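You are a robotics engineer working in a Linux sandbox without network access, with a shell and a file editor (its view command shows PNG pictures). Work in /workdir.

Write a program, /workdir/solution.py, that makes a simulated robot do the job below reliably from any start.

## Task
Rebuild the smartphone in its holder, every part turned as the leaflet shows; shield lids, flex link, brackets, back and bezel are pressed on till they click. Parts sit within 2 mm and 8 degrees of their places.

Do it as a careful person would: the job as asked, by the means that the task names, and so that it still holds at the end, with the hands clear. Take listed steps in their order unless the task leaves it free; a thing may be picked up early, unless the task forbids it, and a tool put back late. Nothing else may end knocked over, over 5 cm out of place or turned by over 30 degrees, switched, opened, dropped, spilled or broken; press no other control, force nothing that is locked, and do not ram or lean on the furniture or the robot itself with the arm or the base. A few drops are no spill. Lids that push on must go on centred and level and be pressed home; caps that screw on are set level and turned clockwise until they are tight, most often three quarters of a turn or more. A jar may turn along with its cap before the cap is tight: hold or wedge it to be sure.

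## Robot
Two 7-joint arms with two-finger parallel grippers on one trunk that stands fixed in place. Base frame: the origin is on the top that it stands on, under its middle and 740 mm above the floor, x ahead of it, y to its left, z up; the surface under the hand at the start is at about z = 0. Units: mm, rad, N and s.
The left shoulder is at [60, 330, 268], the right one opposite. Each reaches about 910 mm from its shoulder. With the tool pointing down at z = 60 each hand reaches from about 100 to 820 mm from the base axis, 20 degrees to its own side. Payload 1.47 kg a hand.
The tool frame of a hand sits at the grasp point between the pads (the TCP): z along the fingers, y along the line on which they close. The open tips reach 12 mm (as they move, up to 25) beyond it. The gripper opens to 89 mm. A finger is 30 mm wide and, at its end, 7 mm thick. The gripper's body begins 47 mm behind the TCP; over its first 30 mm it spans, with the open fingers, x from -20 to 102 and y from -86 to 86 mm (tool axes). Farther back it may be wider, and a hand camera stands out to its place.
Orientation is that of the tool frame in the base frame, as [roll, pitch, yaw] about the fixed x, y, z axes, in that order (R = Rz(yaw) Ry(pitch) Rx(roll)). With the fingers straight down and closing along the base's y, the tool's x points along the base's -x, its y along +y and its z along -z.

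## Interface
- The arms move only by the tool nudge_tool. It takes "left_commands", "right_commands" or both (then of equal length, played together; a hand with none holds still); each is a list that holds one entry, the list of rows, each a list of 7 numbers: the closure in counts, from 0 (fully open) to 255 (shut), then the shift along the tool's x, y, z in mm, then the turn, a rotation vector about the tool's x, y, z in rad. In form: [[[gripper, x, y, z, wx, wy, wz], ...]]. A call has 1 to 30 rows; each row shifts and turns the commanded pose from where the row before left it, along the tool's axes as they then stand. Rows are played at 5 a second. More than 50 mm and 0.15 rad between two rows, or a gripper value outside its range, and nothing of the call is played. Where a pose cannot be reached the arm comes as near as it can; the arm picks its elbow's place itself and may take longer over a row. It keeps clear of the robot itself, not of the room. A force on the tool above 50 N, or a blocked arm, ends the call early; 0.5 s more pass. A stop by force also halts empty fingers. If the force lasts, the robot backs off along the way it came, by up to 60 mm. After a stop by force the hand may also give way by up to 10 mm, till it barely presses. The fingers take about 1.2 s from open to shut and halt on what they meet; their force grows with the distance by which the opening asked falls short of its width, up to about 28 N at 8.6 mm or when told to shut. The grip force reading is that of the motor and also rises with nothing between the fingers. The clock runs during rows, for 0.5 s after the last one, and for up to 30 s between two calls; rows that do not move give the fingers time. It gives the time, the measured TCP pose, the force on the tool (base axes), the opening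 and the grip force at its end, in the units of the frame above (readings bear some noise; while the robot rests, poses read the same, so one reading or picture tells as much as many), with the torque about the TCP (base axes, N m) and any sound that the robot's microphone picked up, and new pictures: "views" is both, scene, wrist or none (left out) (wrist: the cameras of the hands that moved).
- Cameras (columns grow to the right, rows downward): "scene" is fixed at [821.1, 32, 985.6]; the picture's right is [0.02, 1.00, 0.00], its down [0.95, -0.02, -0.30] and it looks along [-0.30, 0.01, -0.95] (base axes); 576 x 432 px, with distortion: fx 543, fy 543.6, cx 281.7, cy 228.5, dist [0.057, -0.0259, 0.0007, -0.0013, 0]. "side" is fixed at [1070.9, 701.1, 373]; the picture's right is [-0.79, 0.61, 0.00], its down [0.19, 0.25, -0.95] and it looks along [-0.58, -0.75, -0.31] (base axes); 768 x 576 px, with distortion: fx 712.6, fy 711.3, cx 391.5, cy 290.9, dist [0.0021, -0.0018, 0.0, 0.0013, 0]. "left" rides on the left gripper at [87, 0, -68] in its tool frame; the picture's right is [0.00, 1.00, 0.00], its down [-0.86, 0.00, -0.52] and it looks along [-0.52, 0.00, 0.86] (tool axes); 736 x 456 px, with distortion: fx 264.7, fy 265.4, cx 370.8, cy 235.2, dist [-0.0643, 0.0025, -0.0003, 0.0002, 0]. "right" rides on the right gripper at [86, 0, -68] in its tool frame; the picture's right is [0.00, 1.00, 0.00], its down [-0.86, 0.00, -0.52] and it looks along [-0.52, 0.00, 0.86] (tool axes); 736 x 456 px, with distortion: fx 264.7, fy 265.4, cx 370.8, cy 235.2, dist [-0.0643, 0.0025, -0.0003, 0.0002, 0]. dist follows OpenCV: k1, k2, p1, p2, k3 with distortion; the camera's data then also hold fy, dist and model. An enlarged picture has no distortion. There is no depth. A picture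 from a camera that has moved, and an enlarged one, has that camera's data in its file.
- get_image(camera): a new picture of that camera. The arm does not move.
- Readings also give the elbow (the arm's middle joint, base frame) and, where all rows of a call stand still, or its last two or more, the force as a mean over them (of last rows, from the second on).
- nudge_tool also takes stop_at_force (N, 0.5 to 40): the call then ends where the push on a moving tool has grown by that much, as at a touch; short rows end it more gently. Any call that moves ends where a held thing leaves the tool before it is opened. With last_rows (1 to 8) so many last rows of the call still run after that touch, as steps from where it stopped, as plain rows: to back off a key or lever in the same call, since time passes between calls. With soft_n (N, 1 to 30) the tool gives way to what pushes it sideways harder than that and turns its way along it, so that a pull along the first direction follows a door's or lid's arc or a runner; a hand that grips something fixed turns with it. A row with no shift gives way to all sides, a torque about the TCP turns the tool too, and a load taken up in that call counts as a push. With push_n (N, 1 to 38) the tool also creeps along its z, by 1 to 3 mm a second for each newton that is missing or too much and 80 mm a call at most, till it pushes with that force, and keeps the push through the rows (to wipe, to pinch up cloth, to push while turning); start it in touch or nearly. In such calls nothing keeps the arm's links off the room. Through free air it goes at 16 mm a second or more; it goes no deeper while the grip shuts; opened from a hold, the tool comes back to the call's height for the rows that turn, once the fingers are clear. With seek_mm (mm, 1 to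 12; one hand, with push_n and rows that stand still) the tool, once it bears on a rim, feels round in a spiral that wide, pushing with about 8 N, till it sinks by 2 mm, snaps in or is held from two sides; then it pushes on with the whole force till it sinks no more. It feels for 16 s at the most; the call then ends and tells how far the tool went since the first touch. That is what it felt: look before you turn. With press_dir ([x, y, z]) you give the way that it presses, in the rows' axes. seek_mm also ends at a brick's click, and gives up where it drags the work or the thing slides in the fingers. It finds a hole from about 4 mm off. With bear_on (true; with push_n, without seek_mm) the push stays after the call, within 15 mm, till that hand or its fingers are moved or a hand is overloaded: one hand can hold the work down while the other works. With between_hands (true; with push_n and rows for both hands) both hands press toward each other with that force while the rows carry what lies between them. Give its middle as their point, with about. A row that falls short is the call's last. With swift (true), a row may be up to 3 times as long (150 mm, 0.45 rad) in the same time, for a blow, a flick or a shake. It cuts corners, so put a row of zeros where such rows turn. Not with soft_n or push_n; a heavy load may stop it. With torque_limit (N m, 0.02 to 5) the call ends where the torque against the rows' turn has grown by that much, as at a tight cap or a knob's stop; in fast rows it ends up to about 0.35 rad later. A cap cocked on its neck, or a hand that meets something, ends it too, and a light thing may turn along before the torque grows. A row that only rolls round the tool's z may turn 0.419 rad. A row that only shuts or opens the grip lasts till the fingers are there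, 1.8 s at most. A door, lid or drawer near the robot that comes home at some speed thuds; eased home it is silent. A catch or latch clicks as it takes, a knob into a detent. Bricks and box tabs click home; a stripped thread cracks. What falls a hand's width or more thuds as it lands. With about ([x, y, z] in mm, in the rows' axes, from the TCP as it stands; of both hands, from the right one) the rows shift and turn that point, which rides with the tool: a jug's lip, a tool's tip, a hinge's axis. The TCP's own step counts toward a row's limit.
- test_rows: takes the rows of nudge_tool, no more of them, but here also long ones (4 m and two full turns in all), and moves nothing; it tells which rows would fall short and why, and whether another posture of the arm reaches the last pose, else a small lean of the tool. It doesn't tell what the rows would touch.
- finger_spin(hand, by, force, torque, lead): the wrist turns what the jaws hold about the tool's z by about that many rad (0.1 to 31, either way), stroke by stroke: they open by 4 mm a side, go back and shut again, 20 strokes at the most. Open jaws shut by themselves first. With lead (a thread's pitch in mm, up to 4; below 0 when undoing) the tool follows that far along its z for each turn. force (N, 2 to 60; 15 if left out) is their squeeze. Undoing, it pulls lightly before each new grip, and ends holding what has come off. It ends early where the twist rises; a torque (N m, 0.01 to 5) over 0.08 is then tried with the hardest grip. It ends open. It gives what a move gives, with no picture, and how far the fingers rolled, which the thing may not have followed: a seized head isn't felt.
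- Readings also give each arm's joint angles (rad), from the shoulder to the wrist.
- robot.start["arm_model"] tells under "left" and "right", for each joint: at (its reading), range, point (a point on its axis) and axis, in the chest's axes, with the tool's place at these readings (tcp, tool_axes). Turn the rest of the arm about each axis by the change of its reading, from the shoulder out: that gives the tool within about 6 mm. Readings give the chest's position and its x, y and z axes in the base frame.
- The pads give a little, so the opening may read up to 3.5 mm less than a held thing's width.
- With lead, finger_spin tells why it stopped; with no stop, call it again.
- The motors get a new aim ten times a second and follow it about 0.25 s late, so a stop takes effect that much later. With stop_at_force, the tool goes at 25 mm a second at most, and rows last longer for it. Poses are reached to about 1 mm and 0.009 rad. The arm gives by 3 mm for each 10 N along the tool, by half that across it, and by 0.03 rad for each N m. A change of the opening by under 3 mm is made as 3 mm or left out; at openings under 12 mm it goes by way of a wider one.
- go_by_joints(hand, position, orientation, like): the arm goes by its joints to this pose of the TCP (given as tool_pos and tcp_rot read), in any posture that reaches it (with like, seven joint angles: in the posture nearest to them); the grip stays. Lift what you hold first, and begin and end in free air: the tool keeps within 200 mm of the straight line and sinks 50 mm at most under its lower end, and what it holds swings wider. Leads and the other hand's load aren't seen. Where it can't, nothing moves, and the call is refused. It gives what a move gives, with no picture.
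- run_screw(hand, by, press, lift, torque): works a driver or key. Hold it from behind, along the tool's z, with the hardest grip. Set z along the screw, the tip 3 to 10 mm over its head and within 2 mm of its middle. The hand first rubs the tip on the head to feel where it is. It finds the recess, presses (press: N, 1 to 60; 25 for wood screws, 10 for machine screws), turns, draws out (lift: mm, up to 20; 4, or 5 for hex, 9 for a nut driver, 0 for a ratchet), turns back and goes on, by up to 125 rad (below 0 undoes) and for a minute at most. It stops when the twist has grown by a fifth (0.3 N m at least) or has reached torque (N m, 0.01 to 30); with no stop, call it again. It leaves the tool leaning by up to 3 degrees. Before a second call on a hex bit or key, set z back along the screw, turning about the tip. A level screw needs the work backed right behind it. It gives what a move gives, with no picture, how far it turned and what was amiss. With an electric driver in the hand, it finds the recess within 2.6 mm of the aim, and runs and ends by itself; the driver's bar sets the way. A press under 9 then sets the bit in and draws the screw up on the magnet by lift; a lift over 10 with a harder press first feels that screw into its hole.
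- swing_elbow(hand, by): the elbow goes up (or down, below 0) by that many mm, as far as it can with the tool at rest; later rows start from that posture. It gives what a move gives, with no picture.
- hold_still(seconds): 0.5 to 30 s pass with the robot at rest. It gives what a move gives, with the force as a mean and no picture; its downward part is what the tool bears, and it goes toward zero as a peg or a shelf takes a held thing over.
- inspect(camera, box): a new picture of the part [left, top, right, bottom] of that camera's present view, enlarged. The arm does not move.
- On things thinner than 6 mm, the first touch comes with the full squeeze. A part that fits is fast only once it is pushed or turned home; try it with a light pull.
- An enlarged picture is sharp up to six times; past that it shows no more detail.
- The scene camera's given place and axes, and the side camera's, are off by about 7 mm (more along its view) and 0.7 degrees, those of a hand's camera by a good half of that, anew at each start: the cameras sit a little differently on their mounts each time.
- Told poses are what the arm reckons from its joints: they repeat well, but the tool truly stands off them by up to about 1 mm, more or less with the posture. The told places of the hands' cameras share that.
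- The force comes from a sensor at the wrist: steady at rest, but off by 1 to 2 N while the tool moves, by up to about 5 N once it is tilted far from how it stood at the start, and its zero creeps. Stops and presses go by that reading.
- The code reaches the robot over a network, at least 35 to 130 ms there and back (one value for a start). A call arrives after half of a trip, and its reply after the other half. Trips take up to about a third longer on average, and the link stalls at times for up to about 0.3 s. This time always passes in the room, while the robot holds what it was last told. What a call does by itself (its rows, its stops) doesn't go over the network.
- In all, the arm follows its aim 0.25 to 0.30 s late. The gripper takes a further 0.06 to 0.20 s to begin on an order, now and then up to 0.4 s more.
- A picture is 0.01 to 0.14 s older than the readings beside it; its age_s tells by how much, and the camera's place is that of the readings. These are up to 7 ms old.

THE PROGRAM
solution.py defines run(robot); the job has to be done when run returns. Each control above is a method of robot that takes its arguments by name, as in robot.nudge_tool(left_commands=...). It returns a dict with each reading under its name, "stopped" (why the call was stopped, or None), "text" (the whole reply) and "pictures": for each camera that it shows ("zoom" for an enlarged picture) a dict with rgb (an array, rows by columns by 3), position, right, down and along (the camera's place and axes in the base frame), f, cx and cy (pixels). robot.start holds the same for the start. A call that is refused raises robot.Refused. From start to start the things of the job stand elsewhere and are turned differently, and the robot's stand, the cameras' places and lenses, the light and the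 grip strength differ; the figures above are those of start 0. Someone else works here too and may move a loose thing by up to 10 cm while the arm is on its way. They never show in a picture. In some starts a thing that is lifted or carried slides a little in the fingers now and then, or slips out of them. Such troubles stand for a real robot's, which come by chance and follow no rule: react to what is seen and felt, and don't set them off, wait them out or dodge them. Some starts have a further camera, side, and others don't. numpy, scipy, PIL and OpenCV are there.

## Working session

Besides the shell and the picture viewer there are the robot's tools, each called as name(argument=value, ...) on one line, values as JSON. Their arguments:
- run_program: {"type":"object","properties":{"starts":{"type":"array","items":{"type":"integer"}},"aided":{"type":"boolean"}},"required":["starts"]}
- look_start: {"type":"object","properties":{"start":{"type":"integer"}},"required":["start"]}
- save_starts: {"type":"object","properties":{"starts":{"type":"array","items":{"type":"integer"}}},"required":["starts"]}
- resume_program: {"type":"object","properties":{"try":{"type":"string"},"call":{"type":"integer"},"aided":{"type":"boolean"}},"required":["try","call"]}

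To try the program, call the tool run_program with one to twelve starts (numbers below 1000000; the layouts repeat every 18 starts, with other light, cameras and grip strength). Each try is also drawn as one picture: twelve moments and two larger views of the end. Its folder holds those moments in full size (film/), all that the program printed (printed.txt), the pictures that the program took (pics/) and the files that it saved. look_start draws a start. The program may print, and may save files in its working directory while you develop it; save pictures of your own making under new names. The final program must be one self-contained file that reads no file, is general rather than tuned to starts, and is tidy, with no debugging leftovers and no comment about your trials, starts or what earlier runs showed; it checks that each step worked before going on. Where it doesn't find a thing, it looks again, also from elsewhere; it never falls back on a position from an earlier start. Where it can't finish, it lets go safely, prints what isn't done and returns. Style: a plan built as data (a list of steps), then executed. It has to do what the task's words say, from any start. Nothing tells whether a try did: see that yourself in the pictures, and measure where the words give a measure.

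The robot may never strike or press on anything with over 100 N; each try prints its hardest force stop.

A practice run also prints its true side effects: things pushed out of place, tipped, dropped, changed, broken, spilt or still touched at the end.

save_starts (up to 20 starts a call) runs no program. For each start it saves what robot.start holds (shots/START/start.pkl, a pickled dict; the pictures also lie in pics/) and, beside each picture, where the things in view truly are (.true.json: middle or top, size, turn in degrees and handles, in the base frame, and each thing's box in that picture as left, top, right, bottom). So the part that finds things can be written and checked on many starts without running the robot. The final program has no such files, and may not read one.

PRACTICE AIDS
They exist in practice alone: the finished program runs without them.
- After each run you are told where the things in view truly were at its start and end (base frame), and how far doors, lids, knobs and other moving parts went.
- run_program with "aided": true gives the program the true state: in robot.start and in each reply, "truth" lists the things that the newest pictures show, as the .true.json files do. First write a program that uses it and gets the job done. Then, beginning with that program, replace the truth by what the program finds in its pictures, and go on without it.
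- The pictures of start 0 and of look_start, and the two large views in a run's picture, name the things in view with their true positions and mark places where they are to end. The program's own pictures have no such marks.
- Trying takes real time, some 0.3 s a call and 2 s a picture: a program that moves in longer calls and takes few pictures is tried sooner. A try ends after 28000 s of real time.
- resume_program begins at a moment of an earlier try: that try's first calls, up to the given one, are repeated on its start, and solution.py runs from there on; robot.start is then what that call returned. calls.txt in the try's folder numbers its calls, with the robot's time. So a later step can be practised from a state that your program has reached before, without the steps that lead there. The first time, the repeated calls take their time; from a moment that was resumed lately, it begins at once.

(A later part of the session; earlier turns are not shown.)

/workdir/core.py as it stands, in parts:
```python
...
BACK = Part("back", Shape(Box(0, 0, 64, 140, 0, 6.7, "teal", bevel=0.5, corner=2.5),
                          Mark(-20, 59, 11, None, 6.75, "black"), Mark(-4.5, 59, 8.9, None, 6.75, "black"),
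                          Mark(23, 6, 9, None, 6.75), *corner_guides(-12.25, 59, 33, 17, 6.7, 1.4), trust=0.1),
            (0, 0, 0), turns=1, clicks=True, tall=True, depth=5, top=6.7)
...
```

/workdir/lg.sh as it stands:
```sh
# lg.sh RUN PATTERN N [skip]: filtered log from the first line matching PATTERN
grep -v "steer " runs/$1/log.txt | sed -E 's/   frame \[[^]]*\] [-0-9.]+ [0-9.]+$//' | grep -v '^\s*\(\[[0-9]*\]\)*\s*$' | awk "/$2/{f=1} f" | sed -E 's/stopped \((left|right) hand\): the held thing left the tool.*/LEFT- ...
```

run_program(starts=[0,2,4,6,10,13,15,16], aided=true)

```text
start 0: the program ran to its end; ended at 1334 s after 581 calls; force stops 0; side effects: none; picture: runs/047_start0/film.png
truly, at the start (base frame, mm): clamped phone frame middle [576.0, 9.0, 18.0], turned 94.0 degrees; main camera middle [452.0, 124.0, 7.0], turned -127.0 degrees; wide camera middle [397.0, 40.0, 7.0], turned 41.0 degrees; front camera middle [495.0, -181.0, 7.0], turned -97.0 degrees; earpiece middle [403.0, 88.0, 7.0], turned 114.0 degrees; ringer module middle [663.0, 93.0, 7.0], turned -157.0 degrees; headphone jack middle [626.0, 398.0, 7.0], turned -155.0 degrees; vibration unit middle [598.0, 278.0, 7.0], turned 146.0 degrees; antenna module middle [422.0, -35.0, 7.0], turned -162.0 degrees; fingerprint sensor middle [584.0, -274.0, 7.0], turned -153.0 degrees; green main board middle [530.0, -120.0, 15.0], turned 90.0 degrees; blue charging board middle [546.0, 190.0, 16.0], turned 90.0 degrees; smartphone battery middle [565.0, -220.0, 16.0], turned 90.0 degrees; large shield lid middle [610.0, -80.0, 15.0], turned 90.0 degrees; small shield lid middle [610.0, -140.0, 15.0], turned 90.0 degrees; main flex link middle [480.0, 260.0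, 14.0], turned 90.0 degrees
truly, at the end (base frame, mm): clamped phone frame middle [583.0, -20.0, 18.0], turned 97.0 degrees; main camera middle [452.0, 124.0, 7.0], turned -127.0 degrees; wide camera middle [397.0, 40.0, 7.0], turned 41.0 degrees; front camera middle [495.0, -181.0, 7.0], turned -97.0 degrees; earpiece middle [403.0, 88.0, 7.0], turned 114.0 degrees; ringer module middle [663.0, 93.0, 7.0], turned -157.0 degrees; headphone jack middle [626.0, 398.0, 7.0], turned -155.0 degrees; vibration unit middle [598.0, 278.0, 7.0], turned 146.0 degrees; antenna module middle [422.0, -35.0, 7.0], turned -162.0 degrees; fingerprint sensor middle [584.0, -274.0, 7.0], turned -153.0 degrees; green main board middle [482.0, -362.0, 6.0], turned 178.0 degrees; blue charging board middle [559.0, 183.0, 11.0], turned 111.0 degrees; smartphone battery middle [565.0, -220.0, 16.0], turned 90.0 degrees; large shield lid middle [610.0, -82.0, 15.0], turned 94.0 degrees; small shield lid middle [610.0, -140.0, 15.0], turned 90.0 degrees; main flex link middle [545.0, 122.0, 5.0], turned 15.0 degrees
righted main board [1, 1]
righted flex link [2, 2]
FAILED back [1, 6]
FAILED silver bracket [3, 0]
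The phone is rebuilt.
real | 2297 | cpu | 533 | 9 | setbacks | flex lin:s now the measured one | back:s now the measured one | back:s now the measured one | back:s now the measured one | back:s now the measured one | back:s now the measured one

start 2: the program ran to its end; ended at 1156 s after 546 calls; force stops 0; side effects: none; picture: runs/047_start2/film.png
truly, at the start (base frame, mm): clamped phone frame middle [534.0, 82.0, 18.0], turned -74.0 degrees; main camera middle [352.0, 64.0, 7.0], turned 83.0 degrees; wide camera middle [356.0, 117.0, 7.0], turned 11.0 degrees; front camera middle [502.0, -184.0, 7.0], turned -60.0 degrees; earpiece middle [370.0, 18.0, 7.0], turned 24.0 degrees; ringer module middle [438.0, 197.0, 7.0], turned -34.0 degrees; headphone jack middle [582.0, 212.0, 7.0], turned 146.0 degrees; vibration unit middle [637.0, 406.0, 7.0], turned 72.0 degrees; antenna module middle [619.0, -45.0, 7.0], turned -45.0 degrees; fingerprint sensor middle [384.0, -252.0, 7.0], turned -178.0 degrees; green main board middle [530.0, -70.0, 15.0], turned 90.0 degrees; blue charging board middle [546.0, 240.0, 16.0], turned 90.0 degrees; smartphone battery middle [565.0, -170.0, 16.0], turned 90.0 degrees; large shield lid middle [610.0, -30.0, 15.0], turned 90.0 degrees; small shield lid middle [610.0, -90.0, 15.0], turned 90.0 degrees; main flex link middle [480.0, 310.0, 14.0], turned 90.0 degrees
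truly, at the end (base frame, mm): clamped phone frame middle [534.0, 82.0, 18.0], turned -74.0 degrees; main camera middle [352.0, 64.0, 7.0], turned 83.0 degrees; wide camera middle [356.0, 117.0, 7.0], turned 11.0 degrees; front camera middle [502.0, -184.0, 7.0], turned -60.0 degrees; earpiece middle [370.0, 18.0, 7.0], turned 24.0 degrees; ringer module middle [438.0, 197.0, 7.0], turned -34.0 degrees; headphone jack middle [582.0, 212.0, 7.0], turned 146.0 degrees; vibration unit middle [637.0, 406.0, 7.0], turned 72.0 degrees; antenna module middle [619.0, -45.0, 7.0], turned -45.0 degrees; fingerprint sensor middle [384.0, -252.0, 7.0], turned -178.0 degrees; green main board middle [477.0, -313.0, 6.0], turned -176.0 degrees; blue charging board middle [544.0, 496.0, 7.0], turned 80.0 degrees; smartphone battery middle [565.0, -170.0, 16.0], turned 90.0 degrees; large shield lid middle [610.0, -30.0, 15.0], turned 90.0 degrees; small shield lid middle [610.0, -90.0, 15.0], turned 90.0 degrees; main flex link middle [584.0, 430.0, 5.0], turned -2.0 degrees
FAILED charging board [3, 0]
righted main board [1, 2]
righted silver bracket [2, 3]
righted flex link [1, 1]
The phone is rebuilt.
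real | 2073 | cpu | 443 | 1 | setbacks | main boa:it is no longer there

start 4: the program ran to its end; ended at 1065 s after 482 calls; force stops 0; side effects: none; picture: runs/047_start4/film.png
truly, at the start (base frame, mm): clamped phone frame middle [485.0, 100.0, 18.0], turned 90.0 degrees; main camera middle [487.0, -104.0, 7.0], turned -167.0 degrees; wide camera middle [374.0, 10.0, 7.0], turned 92.0 degrees; front camera middle [381.0, -205.0, 7.0], turned -3.0 degrees; earpiece middle [436.0, -99.0, 7.0], turned -120.0 degrees; ringer module middle [604.0, 50.0, 7.0], turned -77.0 degrees; headphone jack middle [572.0, 521.0, 7.0], turned -146.0 degrees; vibration unit middle [577.0, 344.0, 7.0], turned -30.0 degrees; antenna module middle [620.0, -100.0, 7.0], turned 158.0 degrees; fingerprint sensor middle [436.0, -203.0, 7.0], turned 90.0 degrees; green main board middle [530.0, -70.0, 15.0], turned 90.0 degrees; blue charging board middle [546.0, 240.0, 16.0], turned 90.0 degrees; smartphone battery middle [565.0, -170.0, 16.0], turned 90.0 degrees; large shield lid middle [610.0, -30.0, 15.0], turned 90.0 degrees; small shield lid middle [610.0, -90.0, 15.0], turned 90.0 degrees; main flex link middle [480.0, 310.0, 14.0], turned 90.0 degrees
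truly, at the end (base frame, mm): clamped phone frame middle [461.0, 110.0, 18.0], turned 93.0 degrees; main camera middle [473.0, -94.0, 7.0], turned -164.0 degrees; wide camera middle [355.0, 14.0, 7.0], turned 95.0 degrees; front camera middle [372.0, -200.0, 7.0], turned -1.0 degrees; earpiece middle [422.0, -92.0, 7.0], turned -117.0 degrees; ringer module middle [582.0, 65.0, 7.0], turned -74.0 degrees; headphone jack middle [528.0, 534.0, 7.0], turned -143.0 degrees; vibration unit middle [541.0, 358.0, 7.0], turned -27.0 degrees; antenna module middle [606.0, -84.0, 7.0], turned 161.0 degrees; fingerprint sensor middle [427.0, -195.0, 7.0], turned 93.0 degrees; green main board middle [483.0, -302.0, 6.0], turned -22.0 degrees; blue charging board middle [515.0, 252.0, 16.0], turned 93.0 degrees; smartphone battery middle [554.0, -156.0, 16.0], turned 93.0 degrees; large shield lid middle [592.0, -14.0, 15.0], turned 93.0 degrees; small shield lid middle [577.0, -280.0, 6.0], turned 6.0 degrees; main flex link middle [407.0, 305.0, 5.0], turned 66.0 degrees
righted main board [1, 2]
righted small shield lid [1, 1]
FAILED back [3, 0]
righted silver bracket [1, 1]
The phone is rebuilt.
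real | 2084 | cpu | 560 | 5 | setbacks | main boa:s now the measured one | back:s now the measured one | back:s now the measured one | back: fingers met something | silver b: fingers met something

start 6: the program ran to its end; ended at 1017 s after 489 calls; force stops 0; side effects: none; picture: runs/047_start6/film.png
truly, at the start (base frame, mm): clamped phone frame middle [490.0, -12.0, 18.0], turned 68.0 degrees; main camera middle [520.0, 98.0, 7.0], turned 126.0 degrees; wide camera middle [657.0, -156.0, 7.0], turned 38.0 degrees; front camera middle [406.0, -322.0, 7.0], turned 5.0 degrees; earpiece middle [482.0, -160.0, 7.0], turned 142.0 degrees; ringer module middle [562.0, -181.0, 7.0], turned 11.0 degrees; headphone jack middle [654.0, 366.0, 7.0], turned -23.0 degrees; vibration unit middle [348.0, 306.0, 7.0], turned -138.0 degrees; antenna module middle [625.0, -40.0, 7.0], turned 0.0 degrees; fingerprint sensor middle [544.0, -230.0, 7.0], turned -88.0 degrees; green main board middle [530.0, -170.0, 15.0], turned 90.0 degrees; blue charging board middle [546.0, 140.0, 16.0], turned 90.0 degrees; smartphone battery middle [565.0, -270.0, 16.0], turned 90.0 degrees; large shield lid middle [610.0, -130.0, 15.0], turned 90.0 degrees; small shield lid middle [610.0, -190.0, 15.0], turned 90.0 degrees; main flex link middle [480.0, 210.0, 14.0], turned 90.0 degrees
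truly, at the end (base frame, mm): clamped phone frame middle [490.0, -12.0, 18.0], turned 68.0 degrees; main camera middle [520.0, 98.0, 7.0], turned 126.0 degrees; wide camera middle [657.0, -156.0, 7.0], turned 38.0 degrees; front camera middle [406.0, -322.0, 7.0], turned 5.0 degrees; earpiece middle [482.0, -160.0, 7.0], turned 142.0 degrees; ringer module middle [562.0, -181.0, 7.0], turned 11.0 degrees; headphone jack middle [654.0, 366.0, 7.0], turned -23.0 degrees; vibration unit middle [348.0, 306.0, 7.0], turned -138.0 degrees; antenna module middle [625.0, -40.0, 7.0], turned 0.0 degrees; fingerprint sensor middle [544.0, -230.0, 7.0], turned -88.0 degrees; green main board middle [499.0, -335.0, 6.0], turned -2.0 degrees; blue charging board middle [546.0, 140.0, 16.0], turned 90.0 degrees; smartphone battery middle [570.0, -265.0, 16.0], turned 75.0 degrees; large shield lid middle [610.0, -130.0, 15.0], turned 90.0 degrees; small shield lid middle [610.0, -190.0, 15.0], turned 90.0 degrees; main flex link middle [480.0, 210.0, 14.0], turned 90.0 degrees
righted silver bracket [1, 2]
FAILED back [3, 0]
righted black bracket [2, 1]
righted main board [1, 1]
The phone is rebuilt.
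real | 1832 | cpu | 380 | 3 | setbacks | back:s now the measured one | back:s now the measured one | back:s now the measured one

start 10: the program ran to its end; ended at 1039 s after 512 calls; force stops 0; side effects: none; picture: runs/047_start10/film.png
truly, at the start (base frame, mm): clamped phone frame middle [494.0, 21.0, 18.0], turned -102.0 degrees; main camera middle [653.0, -275.0, 7.0], turned -164.0 degrees; wide camera middle [443.0, -116.0, 7.0], turned -147.0 degrees; front camera middle [621.0, -251.0, 7.0], turned 160.0 degrees; earpiece middle [640.0, -112.0, 7.0], turned 136.0 degrees; ringer module middle [630.0, 18.0, 7.0], turned 137.0 degrees; headphone jack middle [371.0, 82.0, 7.0], turned -159.0 degrees; vibration unit middle [640.0, 260.0, 7.0], turned -41.0 degrees; antenna module middle [440.0, -154.0, 7.0], turned 167.0 degrees; fingerprint sensor middle [515.0, -307.0, 7.0], turned 149.0 degrees; green main board middle [530.0, -170.0, 15.0], turned 90.0 degrees; blue charging board middle [546.0, 140.0, 16.0], turned 90.0 degrees; smartphone battery middle [565.0, -270.0, 16.0], turned 90.0 degrees; large shield lid middle [610.0, -130.0, 15.0], turned 90.0 degrees; small shield lid middle [610.0, -190.0, 15.0], turned 90.0 degrees; main flex link middle [480.0, 210.0, 14.0], turned 90.0 degrees
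truly, at the end (base frame, mm): clamped phone frame middle [495.0, 54.0, 18.0], turned -102.0 degrees; main camera middle [651.0, -243.0, 7.0], turned -164.0 degrees; wide camera middle [442.0, -82.0, 7.0], turned -148.0 degrees; front camera middle [619.0, -219.0, 7.0], turned 159.0 degrees; earpiece middle [639.0, -80.0, 7.0], turned 136.0 degrees; ringer module middle [631.0, 50.0, 7.0], turned 136.0 degrees; headphone jack middle [372.0, 116.0, 7.0], turned -160.0 degrees; vibration unit middle [643.0, 292.0, 7.0], turned -41.0 degrees; antenna module middle [439.0, -120.0, 7.0], turned 166.0 degrees; fingerprint sensor middle [512.0, -274.0, 7.0], turned 149.0 degrees; green main board middle [571.0, -372.0, 6.0], turned -8.0 degrees; blue charging board middle [547.0, 173.0, 16.0], turned 89.0 degrees; smartphone battery middle [563.0, -238.0, 16.0], turned 89.0 degrees; large shield lid middle [609.0, -98.0, 15.0], turned 89.0 degrees; small shield lid middle [411.0, -295.0, 6.0], turned -160.0 degrees; main flex link middle [484.0, 234.0, 5.0], turned -91.0 degrees
righted main board [1, 1]
FAILED silver bracket [3, 0]
FAILED flex link [0, 6]
righted small shield lid [1, 2]
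The phone is rebuilt.
real | 1878 | cpu | 398 | 4 | setbacks | flex lin: fingers met something | flex lin: fingers met something | flex lin: fingers met something | flex lin: fingers met something

start 13: the program ran to its end; ended at 1366 s after 703 calls; force stops 0; side effects: none; picture: runs/047_start13/film.png
truly, at the start (base frame, mm): clamped phone frame middle [485.0, 0.0, 18.0], turned 90.0 degrees; main camera middle [669.0, -69.0, 7.0], turned 79.0 degrees; wide camera middle [407.0, -88.0, 7.0], turned -14.0 degrees; front camera middle [546.0, -225.0, 7.0], turned 119.0 degrees; earpiece middle [344.0, -259.0, 7.0], turned -45.0 degrees; ringer module middle [653.0, 4.0, 7.0], turned 118.0 degrees; headphone jack middle [613.0, 102.0, 7.0], turned 128.0 degrees; vibration unit middle [576.0, 298.0, 7.0], turned 25.0 degrees; antenna module middle [329.0, -316.0, 3.0], turned 173.0 degrees; fingerprint sensor middle [603.0, -224.0, 7.0], turned -64.0 degrees; green main board middle [530.0, -170.0, 15.0], turned 90.0 degrees; blue charging board middle [546.0, 140.0, 16.0], turned 90.0 degrees; smartphone battery middle [565.0, -270.0, 16.0], turned 90.0 degrees; large shield lid middle [610.0, -130.0, 15.0], turned 90.0 degrees; small shield lid middle [610.0, -190.0, 15.0], turned 90.0 degrees; main flex link middle [480.0, 210.0, 14.0], turned 90.0 degrees
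truly, at the end (base frame, mm): clamped phone frame middle [485.0, 0.0, 18.0], turned 90.0 degrees; main camera middle [669.0, -69.0, 7.0], turned 79.0 degrees; wide camera middle [407.0, -88.0, 7.0], turned -14.0 degrees; front camera middle [546.0, -225.0, 7.0], turned 119.0 degrees; earpiece middle [344.0, -259.0, 7.0], turned -45.0 degrees; ringer module middle [653.0, 4.0, 7.0], turned 118.0 degrees; headphone jack middle [613.0, 102.0, 7.0], turned 128.0 degrees; vibration unit middle [576.0, 298.0, 7.0], turned 25.0 degrees; antenna module middle [329.0, -316.0, 3.0], turned 173.0 degrees; fingerprint sensor middle [603.0, -224.0, 7.0], turned -64.0 degrees; green main board middle [530.0, -170.0, 15.0], turned 90.0 degrees; blue charging board middle [546.0, 140.0, 16.0], turned 90.0 degrees; smartphone battery middle [565.0, -270.0, 16.0], turned 90.0 degrees; large shield lid middle [482.0, -380.0, 6.0], turned -7.0 degrees; small shield lid middle [610.0, -190.0, 15.0], turned 90.0 degrees; main flex link middle [571.0, 372.0, 5.0], turned 161.0 degrees
righted flex link [2, 1]
righted bezel [2, 2]
FAILED large shield lid [3, 0]
righted silver bracket [2, 2]
The phone is rebuilt.
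real | 2323 | cpu | 520 | 2 | setbacks | bezel:t arm has no way there | silver b:t arm has no way there

start 15: the program ran to its end; ended at 1059 s after 496 calls; force stops 0; side effects: none; picture: runs/047_start15/film.png
truly, at the start (base frame, mm): clamped phone frame middle [485.0, 100.0, 18.0], turned 90.0 degrees; main camera middle [421.0, -7.0, 7.0], turned -31.0 degrees; wide camera middle [602.0, 117.0, 7.0], turned 107.0 degrees; front camera middle [437.0, -121.0, 7.0], turned -32.0 degrees; earpiece middle [366.0, 85.0, 7.0], turned -83.0 degrees; ringer module middle [508.0, 292.0, 7.0], turned -98.0 degrees; headphone jack middle [660.0, 85.0, 7.0], turned -122.0 degrees; vibration unit middle [496.0, 356.0, 7.0], turned 75.0 degrees; antenna module middle [354.0, -80.0, 7.0], turned 27.0 degrees; fingerprint sensor middle [584.0, -120.0, 7.0], turned -121.0 degrees; green main board middle [530.0, -70.0, 15.0], turned 90.0 degrees; blue charging board middle [546.0, 240.0, 16.0], turned 90.0 degrees; smartphone battery middle [565.0, -170.0, 16.0], turned 90.0 degrees; large shield lid middle [610.0, -30.0, 15.0], turned 90.0 degrees; small shield lid middle [610.0, -90.0, 15.0], turned 90.0 degrees; main flex link middle [480.0, 310.0, 14.0], turned 90.0 degrees
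truly, at the end (base frame, mm): clamped phone frame middle [485.0, 100.0, 18.0], turned 90.0 degrees; main camera middle [421.0, -7.0, 7.0], turned -31.0 degrees; wide camera middle [602.0, 117.0, 7.0], turned 107.0 degrees; front camera middle [437.0, -121.0, 7.0], turned -32.0 degrees; earpiece middle [366.0, 85.0, 7.0], turned -83.0 degrees; ringer module middle [508.0, 292.0, 7.0], turned -98.0 degrees; headphone jack middle [660.0, 85.0, 7.0], turned -122.0 degrees; vibration unit middle [496.0, 356.0, 7.0], turned 75.0 degrees; antenna module middle [354.0, -80.0, 7.0], turned 27.0 degrees; fingerprint sensor middle [584.0, -120.0, 7.0], turned -121.0 degrees; green main board middle [467.0, -322.0, 6.0], turned 5.0 degrees; blue charging board middle [532.0, 499.0, 7.0], turned 80.0 degrees; smartphone battery middle [565.0, -170.0, 16.0], turned 90.0 degrees; large shield lid middle [610.0, -30.0, 15.0], turned 90.0 degrees; small shield lid middle [583.0, -300.0, 6.0], turned 2.0 degrees; main flex link middle [479.0, 301.0, 10.0], turned -89.0 degrees
righted black bracket [1, 3]
righted small shield lid [1, 1]
righted main board [1, 1]
FAILED charging board [3, 0]
The phone is rebuilt.
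real | 1863 | cpu | 394 | 0 | setbacks

start 16: the program ran to its end; ended at 976 s after 495 calls; force stops 0; side effects: none; picture: runs/047_start16/film.png
truly, at the start (base frame, mm): clamped phone frame middle [485.0, 150.0, 18.0], turned 90.0 degrees; main camera middle [359.0, 50.0, 7.0], turned 89.0 degrees; wide camera middle [644.0, 86.0, 7.0], turned 101.0 degrees; front camera middle [488.0, -149.0, 7.0], turned 76.0 degrees; earpiece middle [630.0, -32.0, 7.0], turned -165.0 degrees; ringer module middle [603.0, 236.0, 7.0], turned 125.0 degrees; headphone jack middle [664.0, 314.0, 7.0], turned 16.0 degrees; vibration unit middle [439.0, 369.0, 9.0], turned 108.0 degrees; antenna module middle [373.0, 15.0, 7.0], turned 142.0 degrees; fingerprint sensor middle [383.0, -128.0, 7.0], turned 106.0 degrees; green main board middle [530.0, -20.0, 15.0], turned 90.0 degrees; blue charging board middle [546.0, 290.0, 16.0], turned 90.0 degrees; smartphone battery middle [565.0, -120.0, 16.0], turned 90.0 degrees; large shield lid middle [610.0, 20.0, 15.0], turned 90.0 degrees; small shield lid middle [610.0, -40.0, 15.0], turned 90.0 degrees; main flex link middle [480.0, 360.0, 14.0], turned 90.0 degrees
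truly, at the end (base frame, mm): clamped phone frame middle [485.0, 150.0, 18.0], turned 90.0 degrees; main camera middle [358.0, 51.0, 7.0], turned 89.0 degrees; wide camera middle [643.0, 86.0, 7.0], turned 101.0 degrees; front camera middle [460.0, -118.0, 7.0], turned 88.0 degrees; earpiece middle [629.0, -32.0, 7.0], turned -165.0 degrees; ringer module middle [603.0, 236.0, 7.0], turned 125.0 degrees; headphone jack middle [664.0, 314.0, 7.0], turned 16.0 degrees; vibration unit middle [438.0, 370.0, 9.0], turned 107.0 degrees; antenna module middle [372.0, 16.0, 7.0], turned 143.0 degrees; fingerprint sensor middle [382.0, -127.0, 7.0], turned 106.0 degrees; green main board middle [529.0, -195.0, 8.0], turned -138.0 degrees; blue charging board middle [537.0, -207.0, 7.0], turned 43.0 degrees; smartphone battery middle [564.0, -120.0, 16.0], turned 90.0 degrees; large shield lid middle [543.0, -231.0, 6.0], turned 101.0 degrees; small shield lid middle [609.0, -40.0, 15.0], turned 90.0 degrees; main flex link middle [446.0, -262.0, 5.0], turned 18.0 degrees
righted flex link [1, 1]
FAILED charging board [3, 0]
FAILED main board [3, 0]
righted large shield lid [2, 2]
The phone is rebuilt.
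real | 1753 | cpu | 347 | 2 | setbacks | charging:s now the measured one | large sh:s now the measured one
```

```bash
cd /workdir
sh ep.sh '047_*' | sed 's/ the \(left\|right\) arm was stopped: stopped (\(left\|rig\)/ SLIP/g' | cut -c1-150
```

```text
047_start0 4 parts
    main board @32 tip swept | tip swept |
    flex link @62 tip swept | tip  SLIP | tip swept | rough swept |
    back @115 tip swept | tip  SLIP | tip  SLIP | tip  SLIP | tip  the left arm
    silver bracket @190 tip MET | rough MET | rough swept
047_start10 4 parts
    main board @32 tip swept | tip swept |
    silver bracket @63 tip swept | tip swept | tip swept
    flex link @96 tip MET | tip MET | shove | tip MET | tip MET | shove
    small shield lid @137 tip swept | tip swept | tip swept |
047_start13 4 parts
    flex link @31 tip swept | tip swept | tip swept |
    bezel @73 tip swept | rough | tip  the left arm has no way there | tip swept |
    large shield lid @151 tip swept | tip swept | tip swept
    silver bracket @201 tip  the right arm has no way there swept | tip | tip swept | rough |
047_start15 4 parts
    black bracket @34 tip swept | tip swept | tip swept | tip swept |
    small shield lid @82 tip swept | tip swept |
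    main board @113 tip swept | tip swept |
    charging board @144 tip swept | tip swept | tip swept
047_start16 4 parts
    flex link @32 tip LEANT swept LEANT LEANT LEANT | LEANT tip swept |
    charging board @70 tip swept | tip  the right arm was stopped: stopped in r | tip swept
    main board @106 tip swept | rough | tip swept
    large shield lid @140 tip swept | tip  SLIP | tip swept | rough |
047_start2 4 parts
    charging board @32 tip swept | tip swept | tip swept
    main board @71 tip swept | tip GONE | tip swept |
    silver bracket @109 tip | tip | tip | rough | rough |
    flex link @162 tip swept | tip swept |
047_start4 4 parts
    main board @32 tip swept | tip  SLIP | tip swept |
    small shield lid @75 tip swept | tip swept |
    back @105 tip  SLIP | tip  SLIP | tip MET
    silver bracket @133 tip MET | tip LEANT LEANT LEANT LEANT LEANT swept LEANT LEANT LEANT | LEANT
047_start6 4 parts
    silver bracket @31 tip swept | tip swept | rough |
    back @64 tip  SLIP | tip  SLIP | tip  SLIP
    black bracket @97 tip swept | tip swept | tip swept |
    main board @134 tip swept | tip swept |
```

```bash
cd /workdir && f(){ W=$3 sh lg.sh $1 "$2" 400 | awk '/^(FAILED|RIGHTED)/{print;exit} {print}' | grep -v "^\(\[[0-9]*\]\)*comb\|TEXT.*changed by\|false touch\|^==\|refit\|survey" | sed -E 's/seat False lift 0.0 0.0//; s/close [a-z ]* \[[^]]*\]//' | grep -v '^\(\[[0-9]*\]\)* *\[\]$' | head -$4; }; echo "#### 10"; f 047_start10 "== flex" 170 26; echo "#### 4"; f 047_start4 "== back" 170 24
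```

```text
#### 10
[71] truth [478.0, 195.0, 5.0] tilt 180 yaw -91.0
[73]  [('flex link', ([478.28, 194.37, 6.09]), 180, (0.85), (0.0))]
FLIPPED flex link [0, 0] 3.1
 choose left costs [0.1] 0.1 w 11.0 tool [ -0. -36.47 -24.85] [-17.9 -17.9 -88.7]  tips True
 touch True 9.72 [-2.2 -0.7 3.4]
 above wanted 9.83
SETBACK the fingers met something
[76][77][78]  [('flex link', ([478.11, 194.28, 6.13]), 178, (0.81), (0.05))]
 choose left costs [1.7] 0.2 w 11.0 tool [ -0.85 36.48 -24.65] [ 19.4 -16.5 88.3]  tips True
 touch True 10.15 [-1.4 -0.5 2.5]
 above wanted 10.29
SETBACK the fingers met something
[81][82][83]  [('flex link', ([478.15, 194.26, 5.99]), 180, (0.86), (0.1))]
 choose left costs [5.6, 3.38] SHOVE [428.2 194.89 29.67] [ 126.5 -128.1 -0. ] [45. -0.57 -0. ]
[84] shoved [ 2. 0.01 -0.4 ] -0.72 [-0.6 -0.8 -0.5] stopped in row 3 (left hand): the force on the tool changed by as much as was asked; the commanded pose now lies on th
[87]  [('flex link', ([480.97, 194.18, 6.14]), 180, (0.84), (0.1))]
 choose left costs [5.6, 6.36] 0.1 w 11.0 tool [ 0.01 -36.52 -24.85] [-18. -18. -88.7]  tips True
 touch True 9.68 [-1.3 -0.4 2.2]
 above wanted 9.72
SETBACK the fingers met something
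[90][91][92]  [('flex link', ([481.1 , 193.97, 5.74]), 180, (0.82), 0.15000000000000002)]
 choose left costs [5.6, 6.38] 0.1 w 11.0 tool [ -0.01 -36.46 -24.84] [-17.9 -17.9 -88.7]  tips True
 touch True 10.19 [-3.1 -1. 4.6]
 above wanted 10.28
SETBACK the fingers met something
[95][96][97]  [('flex link', ([480.92, 194. , 5.39]), 180, (0.86), 0.15000000000000002)]
#### 4
[68][69]  [('back', ([454.94, 419.78, 16.65]), 0, (0.89), 0.0)]
 choose left costs [0.1] 0.1 w 64.0 tool [-0.02 62.84 24.2 ] [114.6 114.6 -23.3]  tips True
 touch True 1.67 [-0.9 0.3 3.5]
 depth error -0.5
 shut 64.0 16.7 [0.1 0.1 0. ]
 aside 24.41 [513.97 489.39 118.27] [-55.3 -75.2 -57. ] [ 29.27 -93.53 -0. ]
 TEXT 607.8 LEFT-TOOL
SETBACK the left arm was stopped: LEFT-TOOL
[73][74][75]  [('back', ([407.22, 382.43, 14.4 ]), 8, (0.8), 0.0)]
 choose left costs [0.61] 0.52 w 64.0 tool [-2.25 63.34 19.12] [112. 109.1 -16.3]  tips True
 depth error -0.15
 shut 64.4 18.4 [ 0.2 -0.3 -0.1]
 aside 24.51 [508.72 490.77 120.85] [-55.3 -75.2 -57. ] [ 42.98 -88.07 -0. ]
 TEXT 669.9 LEFT-TOOL
SETBACK the left arm was stopped: LEFT-TOOL
[79][80][81]  [('back', ([374.46, 475.64, 12.82]), 8, (0.8), 0.0)]
 choose left costs [2.03] 0.53 w 64.0 tool [ 2.35 -62.8 19.51] [-116. 119.5 32.3]  tips True
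 above wanted 6.84
SETBACK the fingers met something
FAILED back [3, 0]
```

```bash
cd /workdir && ls && wc -l src/* && cat b.sh build.sh
```

```text
b.sh
build.sh
chk.py
core.py
dev.py
dv.py
e1.py
ed.py
ep.sh
fit_cal.py
fit_frame.py
l.sh
lg.sh
lib0.py
lv.py
m_cal.py
m_leaf.py
m_parts.py
m_parts2.py
m_parts3.py
mkres.py
old
pics
rg.sh
runs
shots
solution.py
src
start0
sv.py
t1.py
t2.py
t_seat.py
tmp
x_all.py
x_base.py
x_cal.py
x_cap.py
x_cfg.py
x_drag.py
x_drop.py
x_flip.py
x_grip.py
x_ins.py
x_lean.py
x_lib.py
x_none.py
x_probe.py
x_rel.py
x_resume.py
x_sur.py
   170 src/a_geom.py
   289 src/b_model.py
   170 src/c_parts.py
    64 src/d_0kin.py
   279 src/d_arm.py
   244 src/e_sight.py
   237 src/f_grasp.py
   223 src/g_bench.py
   234 src/h_stock.py
   489 src/i_job.py
    70 src/j_plan.py
  2469 total
cd /workdir; cat x_base.py $* > tmp/x.py; sh build.sh tmp/x.py; python -c "import solution"
cd /workdir; cat src/[a-y]_*.py > core.py; cat core.py $1 > solution.py
```

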